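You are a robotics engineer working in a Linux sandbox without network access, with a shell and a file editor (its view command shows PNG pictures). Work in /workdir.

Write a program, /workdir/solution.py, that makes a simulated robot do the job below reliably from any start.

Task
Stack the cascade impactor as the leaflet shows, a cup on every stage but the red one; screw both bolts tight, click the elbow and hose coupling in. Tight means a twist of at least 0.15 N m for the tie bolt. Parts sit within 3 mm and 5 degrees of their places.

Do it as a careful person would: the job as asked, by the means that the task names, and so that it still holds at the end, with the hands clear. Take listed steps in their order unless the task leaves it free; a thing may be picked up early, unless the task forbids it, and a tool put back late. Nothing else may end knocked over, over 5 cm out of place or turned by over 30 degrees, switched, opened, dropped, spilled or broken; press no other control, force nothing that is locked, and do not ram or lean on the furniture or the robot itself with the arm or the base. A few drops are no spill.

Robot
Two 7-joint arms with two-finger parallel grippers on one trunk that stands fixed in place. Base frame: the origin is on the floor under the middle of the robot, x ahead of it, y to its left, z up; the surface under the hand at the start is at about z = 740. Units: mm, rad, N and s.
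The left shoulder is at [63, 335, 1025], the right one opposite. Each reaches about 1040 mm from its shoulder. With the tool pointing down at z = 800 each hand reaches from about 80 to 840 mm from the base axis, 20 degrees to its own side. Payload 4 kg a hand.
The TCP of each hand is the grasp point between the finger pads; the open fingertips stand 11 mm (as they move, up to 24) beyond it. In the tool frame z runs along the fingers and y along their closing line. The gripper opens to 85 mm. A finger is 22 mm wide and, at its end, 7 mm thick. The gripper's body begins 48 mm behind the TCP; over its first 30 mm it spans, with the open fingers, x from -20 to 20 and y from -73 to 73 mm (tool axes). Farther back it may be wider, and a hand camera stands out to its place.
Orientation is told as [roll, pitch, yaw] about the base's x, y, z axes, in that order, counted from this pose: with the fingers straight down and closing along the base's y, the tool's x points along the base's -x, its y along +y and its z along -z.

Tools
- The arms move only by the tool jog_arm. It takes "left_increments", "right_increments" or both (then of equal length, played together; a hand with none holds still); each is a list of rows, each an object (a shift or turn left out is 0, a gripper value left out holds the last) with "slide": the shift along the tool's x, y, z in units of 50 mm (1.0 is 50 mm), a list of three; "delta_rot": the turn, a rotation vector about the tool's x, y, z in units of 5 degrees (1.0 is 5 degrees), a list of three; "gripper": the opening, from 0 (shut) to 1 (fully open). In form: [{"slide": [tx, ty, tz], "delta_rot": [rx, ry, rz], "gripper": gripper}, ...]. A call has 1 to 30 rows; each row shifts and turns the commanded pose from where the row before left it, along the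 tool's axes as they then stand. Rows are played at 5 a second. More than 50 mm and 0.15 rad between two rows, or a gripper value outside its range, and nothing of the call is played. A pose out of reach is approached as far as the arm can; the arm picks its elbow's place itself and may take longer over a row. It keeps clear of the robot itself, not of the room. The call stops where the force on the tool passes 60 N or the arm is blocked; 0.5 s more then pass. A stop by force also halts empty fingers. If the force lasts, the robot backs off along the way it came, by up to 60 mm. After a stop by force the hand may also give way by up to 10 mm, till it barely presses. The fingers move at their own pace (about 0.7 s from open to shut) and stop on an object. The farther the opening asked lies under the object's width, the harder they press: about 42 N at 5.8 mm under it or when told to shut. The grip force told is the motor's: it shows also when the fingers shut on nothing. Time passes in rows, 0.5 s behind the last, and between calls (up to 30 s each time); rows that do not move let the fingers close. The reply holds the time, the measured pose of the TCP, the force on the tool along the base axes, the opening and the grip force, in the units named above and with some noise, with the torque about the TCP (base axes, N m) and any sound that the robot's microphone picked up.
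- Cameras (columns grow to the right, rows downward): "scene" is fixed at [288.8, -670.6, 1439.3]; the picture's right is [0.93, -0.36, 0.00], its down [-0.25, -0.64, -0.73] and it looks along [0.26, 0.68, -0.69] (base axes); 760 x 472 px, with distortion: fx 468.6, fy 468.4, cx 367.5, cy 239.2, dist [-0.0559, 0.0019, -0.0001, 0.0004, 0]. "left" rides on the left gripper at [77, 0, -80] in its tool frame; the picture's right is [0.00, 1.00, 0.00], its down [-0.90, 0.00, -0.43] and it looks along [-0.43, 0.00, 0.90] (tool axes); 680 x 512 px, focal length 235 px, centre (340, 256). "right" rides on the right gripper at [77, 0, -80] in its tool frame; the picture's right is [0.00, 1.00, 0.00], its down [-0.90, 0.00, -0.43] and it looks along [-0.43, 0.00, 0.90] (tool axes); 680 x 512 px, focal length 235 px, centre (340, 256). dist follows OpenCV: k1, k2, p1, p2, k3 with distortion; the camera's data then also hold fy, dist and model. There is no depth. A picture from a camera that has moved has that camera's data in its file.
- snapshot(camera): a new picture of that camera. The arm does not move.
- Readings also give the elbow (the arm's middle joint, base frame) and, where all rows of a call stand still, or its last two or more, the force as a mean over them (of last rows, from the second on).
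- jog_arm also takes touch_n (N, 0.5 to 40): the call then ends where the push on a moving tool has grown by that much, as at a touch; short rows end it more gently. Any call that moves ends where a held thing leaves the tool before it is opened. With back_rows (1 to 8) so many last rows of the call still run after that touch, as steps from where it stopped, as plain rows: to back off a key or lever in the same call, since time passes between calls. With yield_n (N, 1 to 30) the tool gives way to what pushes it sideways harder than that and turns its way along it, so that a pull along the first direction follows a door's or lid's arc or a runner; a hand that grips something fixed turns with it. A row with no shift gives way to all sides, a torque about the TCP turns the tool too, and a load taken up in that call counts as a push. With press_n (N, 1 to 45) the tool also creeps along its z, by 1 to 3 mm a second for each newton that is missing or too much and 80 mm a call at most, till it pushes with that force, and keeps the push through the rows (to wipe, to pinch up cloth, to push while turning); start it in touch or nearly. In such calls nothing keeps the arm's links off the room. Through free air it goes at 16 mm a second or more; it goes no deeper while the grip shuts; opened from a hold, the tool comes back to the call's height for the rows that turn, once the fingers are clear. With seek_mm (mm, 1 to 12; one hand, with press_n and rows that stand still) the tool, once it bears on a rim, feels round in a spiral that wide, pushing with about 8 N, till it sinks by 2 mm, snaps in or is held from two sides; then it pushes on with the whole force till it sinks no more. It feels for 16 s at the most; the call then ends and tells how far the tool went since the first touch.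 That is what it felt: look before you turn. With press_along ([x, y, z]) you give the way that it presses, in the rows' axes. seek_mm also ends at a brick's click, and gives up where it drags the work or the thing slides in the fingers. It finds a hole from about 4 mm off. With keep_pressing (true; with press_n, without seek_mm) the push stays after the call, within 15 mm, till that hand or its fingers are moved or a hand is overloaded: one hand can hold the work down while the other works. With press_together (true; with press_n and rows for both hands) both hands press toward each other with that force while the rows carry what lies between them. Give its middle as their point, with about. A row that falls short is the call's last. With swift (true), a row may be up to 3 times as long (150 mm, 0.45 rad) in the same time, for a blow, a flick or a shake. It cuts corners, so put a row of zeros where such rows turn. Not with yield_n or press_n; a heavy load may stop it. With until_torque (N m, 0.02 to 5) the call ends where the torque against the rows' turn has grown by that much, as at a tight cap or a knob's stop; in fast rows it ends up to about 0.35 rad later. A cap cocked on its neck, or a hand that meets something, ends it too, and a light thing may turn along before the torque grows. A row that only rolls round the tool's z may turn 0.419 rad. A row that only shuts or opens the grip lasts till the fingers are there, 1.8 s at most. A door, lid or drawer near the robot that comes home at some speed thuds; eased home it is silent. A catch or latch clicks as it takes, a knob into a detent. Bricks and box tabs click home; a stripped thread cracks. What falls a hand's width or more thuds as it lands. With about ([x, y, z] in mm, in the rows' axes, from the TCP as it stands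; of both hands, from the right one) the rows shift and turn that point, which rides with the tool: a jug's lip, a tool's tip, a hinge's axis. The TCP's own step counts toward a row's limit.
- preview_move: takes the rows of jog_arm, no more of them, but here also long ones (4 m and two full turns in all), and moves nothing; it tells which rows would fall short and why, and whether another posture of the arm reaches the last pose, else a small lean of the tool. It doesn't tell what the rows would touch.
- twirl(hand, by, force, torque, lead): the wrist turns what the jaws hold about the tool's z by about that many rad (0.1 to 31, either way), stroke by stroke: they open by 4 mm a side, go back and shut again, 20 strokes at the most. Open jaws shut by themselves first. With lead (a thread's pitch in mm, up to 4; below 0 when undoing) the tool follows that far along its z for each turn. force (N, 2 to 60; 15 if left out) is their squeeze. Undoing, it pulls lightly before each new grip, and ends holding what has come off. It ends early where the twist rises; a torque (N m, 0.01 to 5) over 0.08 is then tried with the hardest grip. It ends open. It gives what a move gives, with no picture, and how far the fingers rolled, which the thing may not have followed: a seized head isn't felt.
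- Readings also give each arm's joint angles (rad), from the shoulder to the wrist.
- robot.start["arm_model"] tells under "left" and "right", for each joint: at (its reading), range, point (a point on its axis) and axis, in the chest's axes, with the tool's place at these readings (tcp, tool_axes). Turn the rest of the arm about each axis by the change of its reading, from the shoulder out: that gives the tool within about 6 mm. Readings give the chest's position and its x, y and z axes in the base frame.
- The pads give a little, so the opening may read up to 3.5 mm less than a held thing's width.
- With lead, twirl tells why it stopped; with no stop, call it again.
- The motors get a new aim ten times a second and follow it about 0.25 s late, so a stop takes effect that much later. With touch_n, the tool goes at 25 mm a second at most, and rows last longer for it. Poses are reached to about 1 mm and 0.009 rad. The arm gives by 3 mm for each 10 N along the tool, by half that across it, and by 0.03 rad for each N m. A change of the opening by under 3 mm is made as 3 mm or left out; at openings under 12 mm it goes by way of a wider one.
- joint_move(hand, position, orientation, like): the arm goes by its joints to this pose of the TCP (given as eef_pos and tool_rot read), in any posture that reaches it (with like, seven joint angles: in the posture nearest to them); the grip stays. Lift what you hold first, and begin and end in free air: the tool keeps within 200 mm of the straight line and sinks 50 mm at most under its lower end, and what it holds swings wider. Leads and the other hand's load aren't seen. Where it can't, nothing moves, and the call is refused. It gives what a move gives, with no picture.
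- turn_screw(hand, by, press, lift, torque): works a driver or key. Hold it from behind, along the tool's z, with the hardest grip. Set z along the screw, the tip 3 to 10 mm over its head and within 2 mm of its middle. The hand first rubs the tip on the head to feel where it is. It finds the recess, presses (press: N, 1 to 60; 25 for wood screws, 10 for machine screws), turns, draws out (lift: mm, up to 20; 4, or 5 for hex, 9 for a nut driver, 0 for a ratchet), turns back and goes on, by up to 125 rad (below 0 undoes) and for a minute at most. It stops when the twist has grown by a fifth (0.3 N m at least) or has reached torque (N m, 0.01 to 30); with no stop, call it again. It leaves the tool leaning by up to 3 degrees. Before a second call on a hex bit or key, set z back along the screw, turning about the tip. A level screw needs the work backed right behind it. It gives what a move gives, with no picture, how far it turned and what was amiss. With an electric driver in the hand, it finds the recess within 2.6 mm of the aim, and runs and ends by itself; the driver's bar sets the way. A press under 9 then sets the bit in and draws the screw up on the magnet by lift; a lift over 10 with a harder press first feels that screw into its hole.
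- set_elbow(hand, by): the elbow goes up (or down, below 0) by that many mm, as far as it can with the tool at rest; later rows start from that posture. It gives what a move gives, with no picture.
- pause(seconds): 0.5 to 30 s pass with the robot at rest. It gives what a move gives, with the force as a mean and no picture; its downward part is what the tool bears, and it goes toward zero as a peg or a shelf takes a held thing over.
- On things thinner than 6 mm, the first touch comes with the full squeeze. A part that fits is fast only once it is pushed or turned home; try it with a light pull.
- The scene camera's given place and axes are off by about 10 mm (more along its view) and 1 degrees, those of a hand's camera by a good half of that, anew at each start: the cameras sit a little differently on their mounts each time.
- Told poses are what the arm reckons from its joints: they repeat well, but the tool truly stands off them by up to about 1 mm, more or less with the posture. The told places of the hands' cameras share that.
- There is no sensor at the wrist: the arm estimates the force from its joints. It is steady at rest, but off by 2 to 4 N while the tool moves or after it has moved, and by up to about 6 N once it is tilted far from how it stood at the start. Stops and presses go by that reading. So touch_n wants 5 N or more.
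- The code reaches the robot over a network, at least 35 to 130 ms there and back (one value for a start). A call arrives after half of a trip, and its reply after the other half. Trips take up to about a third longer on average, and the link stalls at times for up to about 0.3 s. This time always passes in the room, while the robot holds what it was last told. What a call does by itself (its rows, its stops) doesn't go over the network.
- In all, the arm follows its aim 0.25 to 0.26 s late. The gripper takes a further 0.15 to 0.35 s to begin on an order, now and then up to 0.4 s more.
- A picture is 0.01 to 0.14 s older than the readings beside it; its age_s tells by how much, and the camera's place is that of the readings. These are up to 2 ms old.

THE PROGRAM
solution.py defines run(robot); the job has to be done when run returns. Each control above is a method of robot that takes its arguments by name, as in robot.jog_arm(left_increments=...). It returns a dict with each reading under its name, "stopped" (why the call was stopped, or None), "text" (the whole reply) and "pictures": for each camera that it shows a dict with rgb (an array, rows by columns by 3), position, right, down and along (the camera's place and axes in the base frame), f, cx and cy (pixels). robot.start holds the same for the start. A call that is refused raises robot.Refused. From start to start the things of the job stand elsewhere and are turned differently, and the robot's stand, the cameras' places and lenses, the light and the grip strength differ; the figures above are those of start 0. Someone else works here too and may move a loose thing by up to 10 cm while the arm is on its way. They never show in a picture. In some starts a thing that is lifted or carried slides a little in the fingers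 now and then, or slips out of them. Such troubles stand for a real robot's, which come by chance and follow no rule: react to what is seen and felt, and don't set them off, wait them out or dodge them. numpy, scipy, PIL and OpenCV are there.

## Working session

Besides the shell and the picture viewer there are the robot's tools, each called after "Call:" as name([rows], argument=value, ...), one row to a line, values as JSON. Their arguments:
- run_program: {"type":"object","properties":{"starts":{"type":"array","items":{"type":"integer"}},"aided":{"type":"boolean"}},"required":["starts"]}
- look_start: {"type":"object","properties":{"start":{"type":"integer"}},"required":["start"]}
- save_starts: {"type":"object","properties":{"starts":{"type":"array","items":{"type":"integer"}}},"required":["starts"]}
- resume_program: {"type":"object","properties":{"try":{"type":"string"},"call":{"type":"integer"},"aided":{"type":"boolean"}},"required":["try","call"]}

Start 0 reads:
clock: 0.0
left_eef_pos: [527.6, 338.7, 1009.6]
left_tool_rot: [0.0, 0.0, -0.002]
left_wrist_force: [0.0, 0.0, 0.0]
left_moment: [0.0, 0.0, 0.0]
left_finger_gap: 85.3
left_grip_force: 0.0
left_joint angles: [0.517, 0.49, 0.852, 1.482, -0.372, 1.337, -2.779]
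left_elbow: [239.9, 236.1, 1393.9]
right_eef_pos: [456.2, -59.9, 1022.7]
right_tool_rot: [0.0, 0.0, -0.002]
right_wrist_force: [0.0, 0.0, 0.0]
right_moment: [0.0, 0.0, 0.0]
right_finger_gap: 85.3
right_grip_force: 0.1
right_joint angles: [0.44, 0.443, -0.246, 1.379, 0.108, 1.333, 2.452]
right_elbow: [224.0, -258.9, 1405.9]
chest position: [-0.1, -0.0, 1024.9]
chest axes: [[1.0, -0.0004, 0.0], [0.0004, 1.0, 0.0], [0.0, 0.0, 1.0]]
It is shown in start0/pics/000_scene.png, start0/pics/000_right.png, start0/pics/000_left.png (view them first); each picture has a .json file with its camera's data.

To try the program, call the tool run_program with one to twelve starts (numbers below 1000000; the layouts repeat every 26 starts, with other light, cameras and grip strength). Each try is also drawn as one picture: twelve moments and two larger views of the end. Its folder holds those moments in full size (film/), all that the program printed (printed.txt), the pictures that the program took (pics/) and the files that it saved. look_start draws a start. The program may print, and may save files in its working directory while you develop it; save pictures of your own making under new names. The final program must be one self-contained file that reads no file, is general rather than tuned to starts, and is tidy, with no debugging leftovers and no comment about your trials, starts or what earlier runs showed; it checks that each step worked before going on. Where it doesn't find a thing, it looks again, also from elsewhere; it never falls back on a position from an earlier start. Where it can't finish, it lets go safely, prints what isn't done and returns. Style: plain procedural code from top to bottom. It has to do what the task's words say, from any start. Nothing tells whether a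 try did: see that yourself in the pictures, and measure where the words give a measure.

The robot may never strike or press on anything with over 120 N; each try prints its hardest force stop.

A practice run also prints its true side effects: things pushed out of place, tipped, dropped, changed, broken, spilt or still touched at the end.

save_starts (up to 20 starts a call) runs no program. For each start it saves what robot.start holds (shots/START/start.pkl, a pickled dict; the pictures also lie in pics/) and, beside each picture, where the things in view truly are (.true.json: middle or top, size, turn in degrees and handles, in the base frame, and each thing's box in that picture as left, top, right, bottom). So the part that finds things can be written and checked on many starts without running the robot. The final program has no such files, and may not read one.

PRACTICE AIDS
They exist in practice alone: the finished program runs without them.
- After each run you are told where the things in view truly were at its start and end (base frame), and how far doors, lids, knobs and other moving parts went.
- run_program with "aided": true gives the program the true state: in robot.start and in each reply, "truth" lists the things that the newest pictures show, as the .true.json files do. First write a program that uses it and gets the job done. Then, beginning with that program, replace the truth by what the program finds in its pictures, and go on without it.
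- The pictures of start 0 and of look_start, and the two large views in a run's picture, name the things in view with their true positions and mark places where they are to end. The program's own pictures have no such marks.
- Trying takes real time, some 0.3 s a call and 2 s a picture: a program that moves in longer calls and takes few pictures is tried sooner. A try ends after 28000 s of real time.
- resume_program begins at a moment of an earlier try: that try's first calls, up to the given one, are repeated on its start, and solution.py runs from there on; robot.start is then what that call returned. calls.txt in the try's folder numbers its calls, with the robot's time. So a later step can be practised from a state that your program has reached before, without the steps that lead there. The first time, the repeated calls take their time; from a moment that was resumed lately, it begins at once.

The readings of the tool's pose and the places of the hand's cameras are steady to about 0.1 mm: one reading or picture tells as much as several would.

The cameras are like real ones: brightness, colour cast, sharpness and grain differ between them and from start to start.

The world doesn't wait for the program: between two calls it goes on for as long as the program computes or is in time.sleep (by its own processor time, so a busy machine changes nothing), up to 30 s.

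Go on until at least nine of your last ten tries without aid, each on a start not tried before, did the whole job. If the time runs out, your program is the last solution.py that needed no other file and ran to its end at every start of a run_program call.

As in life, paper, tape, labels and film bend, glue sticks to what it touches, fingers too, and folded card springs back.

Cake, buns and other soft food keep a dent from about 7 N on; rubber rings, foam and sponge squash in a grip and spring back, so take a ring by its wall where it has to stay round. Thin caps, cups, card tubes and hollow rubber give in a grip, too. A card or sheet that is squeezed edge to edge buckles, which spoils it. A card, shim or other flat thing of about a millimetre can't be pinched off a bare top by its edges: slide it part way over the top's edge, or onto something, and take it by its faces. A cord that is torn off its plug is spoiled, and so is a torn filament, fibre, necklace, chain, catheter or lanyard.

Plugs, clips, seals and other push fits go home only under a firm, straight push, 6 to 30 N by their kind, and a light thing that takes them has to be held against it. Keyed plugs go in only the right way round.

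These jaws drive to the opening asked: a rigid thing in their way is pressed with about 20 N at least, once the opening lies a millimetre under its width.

```bash
cd /workdir; ls -laR . | head -50; cat start0/pics/*.json; nproc; free -g; python3 -c "import cv2, scipy, numpy; print(cv2.__version__, scipy.__version__, numpy.__version__)"; pip list 2>/dev/null
```

```text
.:
total 16
drwxr-xr-x  4 agent agent 4096 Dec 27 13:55 .
drwxr-xr-x 22 root  root  4096 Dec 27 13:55 ..
drwxr-xr-x  2 agent agent 4096 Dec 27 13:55 pics
drwxr-xr-x  3 agent agent 4096 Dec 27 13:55 start0

./pics:
total 8
drwxr-xr-x 2 agent agent 4096 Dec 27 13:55 .
drwxr-xr-x 4 agent agent 4096 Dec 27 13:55 ..

./start0:
total 12
drwxr-xr-x 3 agent agent 4096 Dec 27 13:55 .
drwxr-xr-x 4 agent agent 4096 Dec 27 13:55 ..
drwxr-xr-x 2 agent agent 4096 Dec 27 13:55 pics

./start0/pics:
total 1304
drwxr-xr-x 2 agent agent   4096 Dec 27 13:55 .
drwxr-xr-x 3 agent agent   4096 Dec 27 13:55 ..
-rw-r--r-- 1 agent agent    193 Jan  1  1970 000_left.json
-rw-r--r-- 1 agent agent 398266 Jan  1  1970 000_left.png
-rw-r--r-- 1 agent agent    195 Jan  1  1970 000_right.json
-rw-r--r-- 1 agent agent 471574 Jan  1  1970 000_right.png
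-rw-r--r-- 1 agent agent    276 Jan  1  1970 000_scene.json
-rw-r--r-- 1 agent agent 437625 Jan  1  1970 000_scene.png
{"position": [450.7, 339.0, 1089.7], "right": [0.0031, 1.0, 0.0006], "down": [0.9019, -0.003, 0.4319], "along": [0.4319, -0.0009, -0.9019], "f": 234.6, "cx": 340.0, "cy": 256.0, "age_s": 0.036}{"position": [379.6, -60.2, 1103.0], "right": [0.0029, 1.0, -0.0004], "down": [0.9023, -0.0025, 0.4313], "along": [0.4313, -0.0016, -0.9023], "f": 234.6, "cx": 340.0, "cy": 256.0, "age_s": 0.022}{"position": [288.8, -670.6, 1439.3], "right": [0.9318, -0.3629, 0.0], "down": [-0.2487, -0.6385, -0.7284], "along": [0.2644, 0.6787, -0.6852], "f": 468.6, "cx": 367.5, "cy": 239.2, "fy": 468.4, "dist": [-0.0559, 0.0019, -0.0001, 0.0004, 0], "model": "radial", "age_s": 0.036}2
               total        used        free      shared  buff/cache   available
Mem:               3           0           3           0           0           3
Swap:              0           0           0
4.12.0 1.16.1 2.3.5
```

View /workdir/start0/pics/000_scene.png

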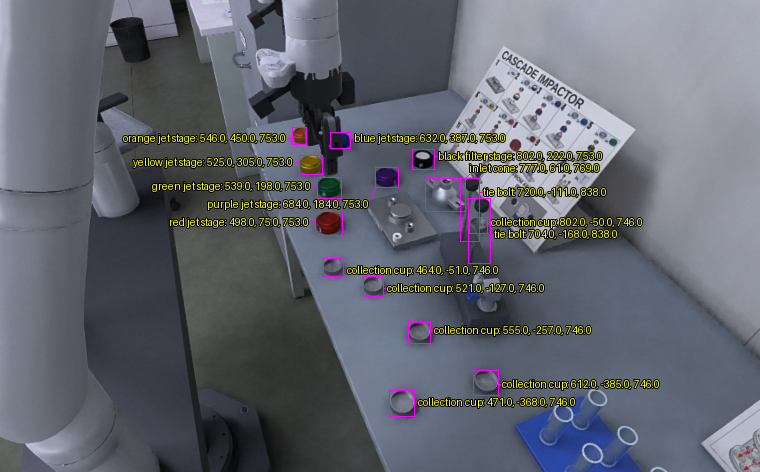

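View /workdir/start0/pics/000_right.png

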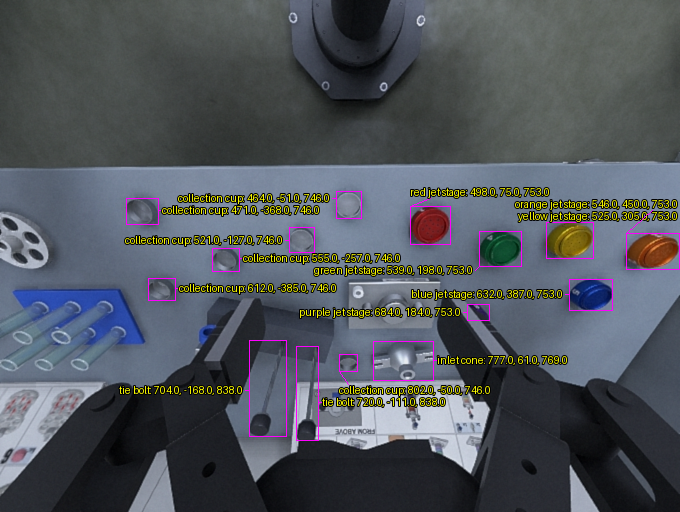

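View /workdir/start0/pics/000_left.png

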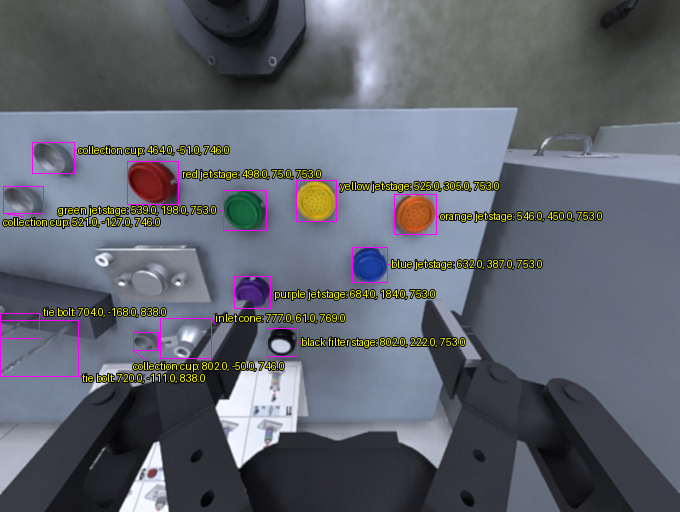

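Call:
save_starts(starts=[0,1,2,3,4,5,6,7,8,9,10,11,12])

```text
shots/0: start.pkl, pics/000_scene.true.json, pics/000_right.true.json, pics/000_left.true.json
shots/1: start.pkl, pics/000_scene.true.json, pics/000_right.true.json, pics/000_left.true.json
shots/2: start.pkl, pics/000_scene.true.json, pics/000_right.true.json, pics/000_left.true.json
shots/3: start.pkl, pics/000_scene.true.json, pics/000_right.true.json, pics/000_left.true.json
shots/4: start.pkl, pics/000_scene.true.json, pics/000_right.true.json, pics/000_left.true.json
shots/5: start.pkl, pics/000_scene.true.json, pics/000_right.true.json, pics/000_left.true.json
shots/6: start.pkl, pics/000_scene.true.json, pics/000_right.true.json, pics/000_left.true.json
shots/7: start.pkl, pics/000_scene.true.json, pics/000_right.true.json, pics/000_left.true.json
shots/8: start.pkl, pics/000_scene.true.json, pics/000_right.true.json, pics/000_left.true.json
shots/9: start.pkl, pics/000_scene.true.json, pics/000_right.true.json, pics/000_left.true.json
shots/10: start.pkl, pics/000_scene.true.json, pics/000_right.true.json, pics/000_left.true.json
shots/11: start.pkl, pics/000_scene.true.json, pics/000_right.true.json, pics/000_left.true.json
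shots/12: start.pkl, pics/000_scene.true.json, pics/000_right.true.json, pics/000_left.true.json
```

Call:
look_start(start=1)

```text
clock: 0.0
left_eef_pos: [495.5, 223.5, 1023.8]
left_tool_rot: [0.0, 0.0, 0.0]
left_wrist_force: [0.0, 0.0, 0.0]
left_moment: [0.0, 0.0, 0.0]
left_finger_gap: 85.2
left_grip_force: 0.0
left_joint angles: [-0.351, 0.515, -0.946, 1.471, 0.421, 1.368, 2.524]
left_elbow: [246.9, 407.1, 1394.0]
right_eef_pos: [421.8, -183.3, 1080.5]
right_tool_rot: [0.0, -0.002, 0.0]
right_wrist_force: [0.0, 0.0, 0.0]
right_moment: [0.0, 0.0, 0.0]
right_finger_gap: 85.2
right_grip_force: 0.1
right_joint angles: [-0.367, 0.34, -1.045, 1.511, 0.295, 1.457, 2.456]
right_elbow: [183.1, -386.9, 1422.9]
chest position: [0.1, 0.0, 1024.7]
chest axes: [[1.0, 0.0, 0.0], [0.0, 1.0, 0.0], [0.0, 0.0, 1.0]]
pictures: runs/002_start1/pics/000_scene.png, runs/002_start1/pics/000_right.png, runs/002_start1/pics/000_left.png
```

```bash
cd /workdir; ls -R shots/0; cat shots/0/pics/000_scene.true.json; echo; cat shots/0/pics/000_right.true.json; python3 -c "
import pickle
s=pickle.load(open('shots/0/start.pkl','rb'))
for k,v in s.items():
    if k=='pictures':
        for c,p in v.items(): print(c,{a:(b if a!='rgb' else b.shape) for a,b in p.items()})
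    else: print(k,v)
"
```

```text
shots/0:
pics
start.pkl

shots/0/pics:
000_left.json
000_left.png
000_left.true.json
000_right.json
000_right.png
000_right.true.json
000_scene.json
000_scene.png
000_scene.true.json
{"time_s": 0.0, "things": [{"name": "black filter stage", "centre": [802.0, 222.0, 753.0], "size": [56.0, 56.0, 25.0], "yaw": -153.0, "tilt": 0, "foot_top_z": [740.0, 765.0], "box": [412, 149, 434, 169]}, {"name": "collection cup", "centre": [471.0, -368.0, 746.0], "size": [38.0, 38.0, 13.0], "yaw": -164.0, "tilt": 0, "foot_top_z": [740.0, 753.0], "box": [389, 390, 414, 416]}, {"name": "purple jet stage", "centre": [684.0, 184.0, 753.0], "size": [56.0, 56.0, 25.0], "yaw": -98.0, "tilt": 0, "foot_top_z": [740.0, 765.0], "box": [375, 167, 398, 187]}, {"name": "collection cup", "centre": [802.0, -50.0, 746.0], "size": [38.0, 38.0, 13.0], "yaw": 172.0, "tilt": 0, "foot_top_z": [740.0, 753.0], "box": [469, 217, 487, 233]}, {"name": "blue jet stage", "centre": [632.0, 387.0, 753.0], "size": [56.0, 56.0, 25.0], "yaw": 108.0, "tilt": 0, "foot_top_z": [740.0, 765.0], "box": [330, 132, 350, 148]}, {"name": "collection cup", "centre": [555.0, -257.0, 746.0], "size": [38.0, 38.0, 13.0], "yaw": 165.0, "tilt": 0, "foot_top_z": [740.0, 753.0], "box": [408, 322, 430, 343]}, {"name": "green jet stage", "centre": [539.0, 198.0, 753.0], "size": [56.0, 56.0, 25.0], "yaw": 76.0, "tilt": 0, "foot_top_z": [740.0, 765.0], "box": [317, 177, 341, 198]}, {"name": "collection cup", "centre": [612.0, -385.0, 746.0], "size": [38.0, 38.0, 13.0], "yaw": 117.0, "tilt": 0, "foot_top_z": [740.0, 753.0], "box": [473, 370, 498, 395]}, {"name": "yellow jet stage", "centre": [525.0, 305.0, 753.0], "size": [56.0, 56.0, 25.0], "yaw": 61.0, "tilt": 0, "foot_top_z": [740.0, 765.0], "box": [299, 155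, 322, 174]}, {"name": "collection cup", "centre": [521.0, -127.0, 746.0], "size": [38.0, 38.0, 13.0], "yaw": -109.0, "tilt": 0, "foot_top_z": [740.0, 753.0], "box": [363, 276, 383, 296]}, {"name": "orange jet stage", "centre": [546.0, 450.0, 753.0], "size": [56.0, 56.0, 25.0], "yaw": -78.0, "tilt": 0, "foot_top_z": [740.0, 765.0], "box": [292, 127, 306, 144]}, {"name": "collection cup", "centre": [464.0, -51.0, 746.0], "size": [38.0, 38.0, 13.0], "yaw": -79.0, "tilt": 0, "foot_top_z": [740.0, 753.0], "box": [323, 258, 343, 276]}, {"name": "red jet stage", "centre": [498.0, 75.0, 753.0], "size": [56.0, 56.0, 25.0], "yaw": -58.0, "tilt": 0, "foot_top_z": [740.0, 765.0], "box": [315, 211, 342, 235]}, {"name": "inlet cone", "centre": [777.0, 61.0, 769.0], "size": [118.0, 56.0, 58.0], "yaw": 101.0, "tilt": 0, "foot_top_z": [740.0, 798.0], "box": [425, 178, 465, 211]}, {"name": "tie bolt", "centre": [720.0, -111.0, 838.0], "size": [25.0, 25.0, 186.0], "yaw": -105.0, "tilt": 0, "foot_top_z": [745.0, 931.0], "box": [460, 178, 479, 241]}, {"name": "tie bolt", "centre": [704.0, -168.0, 838.0], "size": [25.0, 25.0, 186.0], "yaw": -105.0, "tilt": 0, "foot_top_z": [745.0, 931.0], "box": [468, 198, 490, 263]}]}
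{"time_s": 0.0, "things": [{"name": "black filter stage", "centre": [802.0, 222.0, 753.0], "size": [56.0, 56.0, 25.0], "yaw": -153.0, "tilt": 0, "foot_top_z": [740.0, 765.0]}, {"name": "collection cup", "centre": [471.0, -368.0, 746.0], "size": [38.0, 38.0, 13.0], "yaw": -164.0, "tilt": 0, "foot_top_z": [740.0, 753.0], "box": [126, 198, 158, 224]}, {"name": "purple jet stage", "centre": [684.0, 184.0, 753.0], "size": [56.0, 56.0, 25.0], "yaw": -98.0, "tilt": 0, "foot_top_z": [740.0, 765.0], "box": [467, 304, 489, 320]}, {"name": "collection cup", "centre": [802.0, -50.0, 746.0], "size": [38.0, 38.0, 13.0], "yaw": 172.0, "tilt": 0, "foot_top_z": [740.0, 753.0], "box": [339, 354, 357, 371]}, {"name": "blue jet stage", "centre": [632.0, 387.0, 753.0], "size": [56.0, 56.0, 25.0], "yaw": 108.0, "tilt": 0, "foot_top_z": [740.0, 765.0], "box": [569, 279, 612, 310]}, {"name": "collection cup", "centre": [555.0, -257.0, 746.0], "size": [38.0, 38.0, 13.0], "yaw": 165.0, "tilt": 0, "foot_top_z": [740.0, 753.0], "box": [212, 248, 239, 271]}, {"name": "green jet stage", "centre": [539.0, 198.0, 753.0], "size": [56.0, 56.0, 25.0], "yaw": 76.0, "tilt": 0, "foot_top_z": [740.0, 765.0], "box": [479, 231, 521, 266]}, {"name": "collection cup", "centre": [612.0, -385.0, 746.0], "size": [38.0, 38.0, 13.0], "yaw": 117.0, "tilt": 0, "foot_top_z": [740.0, 753.0], "box": [148, 278, 175, 300]}, {"name": "yellow jet stage", "centre": [525.0, 305.0, 753.0], "size": [56.0, 56.0, 25.0], "yaw": 61.0, "tilt": 0, "foot_top_z": [740.0, 765.0], "box": [546, 222, 593, 258]}, {"name": "collection cup", "centre": [521.0, -127.0, 746.0], "size": [38.0, 38.0, 13.0], "yaw": -109.0, "tilt": 0, "foot_top_z": [740.0, 753.0], "box": [289, 227, 314, 252]}, {"name": "orange jet stage", "centre": [546.0, 450.0, 753.0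], "size": [56.0, 56.0, 25.0], "yaw": -78.0, "tilt": 0, "foot_top_z": [740.0, 765.0], "box": [626, 233, 679, 269]}, {"name": "collection cup", "centre": [464.0, -51.0, 746.0], "size": [38.0, 38.0, 13.0], "yaw": -79.0, "tilt": 0, "foot_top_z": [740.0, 753.0], "box": [336, 191, 361, 218]}, {"name": "red jet stage", "centre": [498.0, 75.0, 753.0], "size": [56.0, 56.0, 25.0], "yaw": -58.0, "tilt": 0, "foot_top_z": [740.0, 765.0], "box": [410, 206, 450, 244]}, {"name": "inlet cone", "centre": [777.0, 61.0, 769.0], "size": [118.0, 56.0, 58.0], "yaw": 101.0, "tilt": 0, "foot_top_z": [740.0, 798.0], "box": [373, 341, 433, 380]}, {"name": "tie bolt", "centre": [720.0, -111.0, 838.0], "size": [25.0, 25.0, 186.0], "yaw": -105.0, "tilt": 0, "foot_top_z": [745.0, 931.0], "box": [296, 346, 318, 440]}, {"name": "tie bolt", "centre": [704.0, -168.0, 838.0], "size": [25.0, 25.0, 186.0], "yaw": -105.0, "tilt": 0, "foot_top_z": [745.0, 931.0], "box": [249, 340, 286, 436]}]}stopped None
text clock: 0.0
left_eef_pos: [527.6, 338.7, 1009.6]
left_tool_rot: [0.0, 0.0, -0.002]
left_wrist_force: [0.0, 0.0, 0.0]
left_moment: [0.0, 0.0, 0.0]
left_finger_gap: 85.3
left_grip_force: 0.0
left_joint angles: [0.517, 0.49, 0.852, 1.482, -0.372, 1.337, -2.779]
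left_elbow: [239.9, 236.1, 1393.9]
right_eef_pos: [456.2, -59.9, 1022.7]
right_tool_rot: [0.0, 0.0, -0.002]
right_wrist_force: [0.0, 0.0, 0.0]
right_moment: [0.0, 0.0, 0.0]
right_finger_gap: 85.3
right_grip_force: 0.1
right_joint angles: [0.44, 0.443, -0.246, 1.379, 0.108, 1.333, 2.452]
right_elbow: [224.0, -258.9, 1405.9]
chest position: [-0.1, -0.0, 1024.9]
chest axes: [[1.0, -0.0004, 0.0], [0.0004, 1.0, 0.0], [0.0, 0.0, 1.0]]
clock 0.0
left_eef_pos [527.6, 338.7, 1009.6]
left_tool_rot [0.0, 0.0, -0.002]
left_wrist_force [0.0, 0.0, 0.0]
left_moment [0.0, 0.0, 0.0]
left_finger_gap 85.3
left_grip_force 0.0
left_joint angles [0.517, 0.49, 0.852, 1.482, -0.372, 1.337, -2.779]
left_elbow [239.9, 236.1, 1393.9]
right_eef_pos [456.2, -59.9, 1022.7]
right_tool_rot [0.0, 0.0, -0.002]
right_wrist_force [0.0, 0.0, 0.0]
right_moment [0.0, 0.0, 0.0]
right_finger_gap 85.3
right_grip_force 0.1
right_joint angles [0.44, 0.443, -0.246, 1.379, 0.108, 1.333, 2.452]
right_elbow [224.0, -258.9, 1405.9]
chest position [-0.1, -0.0, 1024.9]
chest axes [[1.0, -0.0004, 0.0], [0.0004, 1.0, 0.0], [0.0, 0.0, 1.0]]
scene {'position': array([ 288.8, -670.6, 1439.3]), 'right': array([ 0.9318, -0.3629,  0.    ]), 'down': array([-0.2487, -0.6385, -0.7284]), 'along': array([ 0.2644,  0.6787, -0.6852]), 'f': 468.6, 'cx': 367.5, 'cy': 239.2, 'fy': 468.4, 'dist': array([-0.0559,  0.0019, -0.0001,  0.0004,  0.    ]), 'model': 'radial', 'age_s': 0.036, 'rgb': (472, 760, 3)}
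right {'position': array([ 379.6,  -60.2, 1103. ]), 'right': array([ 2.9e-03,  1.0e+00, -4.0e-04]), 'down': array([ 0.9023, -0.0025,  0.4313]), 'along': array([ 0.4313, -0.0016, -0.9023]), 'f': 234.6, 'cx': 340.0, 'cy': 256.0, 'age_s': 0.022, 'rgb': (512, 680, 3)}
left {'position': array([ 450.7,  339. , 1089.7]), 'right': array([3.1e-03, 1.0e+00, 6.0e-04]), 'down': array([ 0.9019, -0.003 ,  0.4319]), 'along': array([ 4.319e-01, -9.000e-04, -9.019e-01]), 'f': 234.6, 'cx': 340.0, 'cy': 256.0, 'age_s': 0.036, 'rgb': (512, 680, 3)}
arm_model {'left': {'at': [0.51714, 0.48991, 0.85172, 1.48213, -0.37245, 1.3371, -2.77891], 'range': [[-3.05433, 3.05433], [-2.19911, 2.19911], [-3.05433, 3.05433], [0.03491, 2.53073], [-3.05433, 3.05433], [-2.04204, 2.04204], [-3.05433, 3.05433]], 'point': [[60.0, 330.0, -128.4], [62.7, 334.7, 0.0], [151.9, 291.3, 185.6], [239.5, 236.6, 369.0], [430.8, 302.7, 318.7], [527.3, 339.0, 294.2], [527.5, 338.9, 126.8]], 'axis': [[0.0, 0.0, -1.0], [0.4944, 0.8693, 0.0], [0.4091, -0.2326, 0.8824], [-0.2514, 0.9008, 0.3541], [0.91, 0.3446, -0.2306], [-0.3542, 0.9352, 0.0], [0.0009, 0.0003, -1.0]], 'slides': [False, False, False, False, False, False, False], 'tcp': [527.6, 338.9, -15.3], 'tool_axes': [[-1.0, 0.0007, -0.0009], [0.0007, 1.0, 0.0003], [0.0009, 0.0003, -1.0]]}, 'right': {'at': [0.44017, 0.44279, -0.24539, 1.37916, 0.10804, 1.33273, 2.45271], 'range': [[-3.05433, 3.05433], [-2.19911, 2.19911], [-3.05433, 3.05433], [0.03491, 2.53073], [-3.05433, 3.05433], [-2.04204, 2.04204], [-3.05433, 3.05433]], 'point': [[60.0, -330.0, -128.4], [62.3, -334.9, 0.0], [146.5, -302.2, 190.1], [224.2, -258.8, 380.9], [376.7, -125.2, 332.4], [456.1, -59.7, 307.4], [456.1, -59.6, 139.9]], 'axis': [[0.0, 0.0, 1.0], [-0.4261, 0.9047, 0.0], [-0.3876, -0.1826, -0.9036],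 [-0.6119, 0.784, 0.1041], [-0.7506, -0.6172, 0.2359], [-0.6352, 0.7723, -0.0006], [-0.0003, 0.0006, 1.0]], 'slides': [False, False, False, False, False, False, False], 'tcp': [456.1, -59.7, -2.1], 'tool_axes': [[-1.0, 0.0006, -0.0003], [0.0006, 1.0, -0.0006], [0.0003, -0.0006, -1.0]]}}
```

View /workdir/runs/002_start1/pics/000_scene.png

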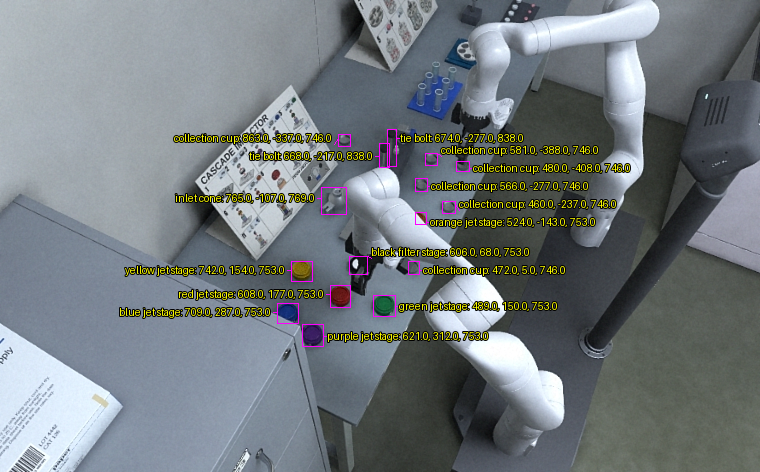

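Call:
save_starts(starts=[13,14,15,16,17,18,19,20,21,22,23,24,25])

```text
shots/13: start.pkl, pics/000_scene.true.json, pics/000_right.true.json, pics/000_left.true.json
shots/14: start.pkl, pics/000_scene.true.json, pics/000_right.true.json, pics/000_left.true.json
shots/15: start.pkl, pics/000_scene.true.json, pics/000_right.true.json, pics/000_left.true.json
shots/16: start.pkl, pics/000_scene.true.json, pics/000_right.true.json, pics/000_left.true.json
shots/17: start.pkl, pics/000_scene.true.json, pics/000_right.true.json, pics/000_left.true.json
shots/18: start.pkl, pics/000_scene.true.json, pics/000_right.true.json, pics/000_left.true.json
shots/19: start.pkl, pics/000_scene.true.json, pics/000_right.true.json, pics/000_left.true.json
shots/20: start.pkl, pics/000_scene.true.json, pics/000_right.true.json, pics/000_left.true.json
shots/21: start.pkl, pics/000_scene.true.json, pics/000_right.true.json, pics/000_left.true.json
shots/22: start.pkl, pics/000_scene.true.json, pics/000_right.true.json, pics/000_left.true.json
shots/23: start.pkl, pics/000_scene.true.json, pics/000_right.true.json, pics/000_left.true.json
shots/24: start.pkl, pics/000_scene.true.json, pics/000_right.true.json, pics/000_left.true.json
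shots/25: start.pkl, pics/000_scene.true.json, pics/000_right.true.json, pics/000_left.true.json
```

```bash
cd /workdir; mkdir -p dev view; cat > dev/mont.py <<'E'
import sys, cv2, numpy as np
def mont(files, out, cols, scale=1.0):
    ims=[cv2.imread(f) if isinstance(f,str) else f for f in files]
    ims=[cv2.resize(i,None,fx=scale,fy=scale,interpolation=cv2.INTER_CUBIC if scale>1 else cv2.INTER_AREA) for i in ims]
    h=max(i.shape[0] for i in ims); w=max(i.shape[1] for i in ims)
    rows=(len(ims)+cols-1)//cols
    M=np.zeros((rows*h,cols*w,3),np.uint8)
    for k,i in enumerate(ims):
        M[k//cols*h:k//cols*h+i.shape[0],k%cols*w:k%cols*w+i.shape[1]]=i
    cv2.imwrite(out,M)
if __name__=='__main__':
    mont(sys.argv[4:],sys.argv[1],int(sys.argv[2]),float(sys.argv[3]))
E
python3 dev/mont.py view/a.png 2 1 shots/{0,1,2,3,4,5}/pics/000_scene.png; python3 dev/mont.py view/b.png 1 2.4 shots/0/pics/000_scene.png
```

```text
(no output)
```

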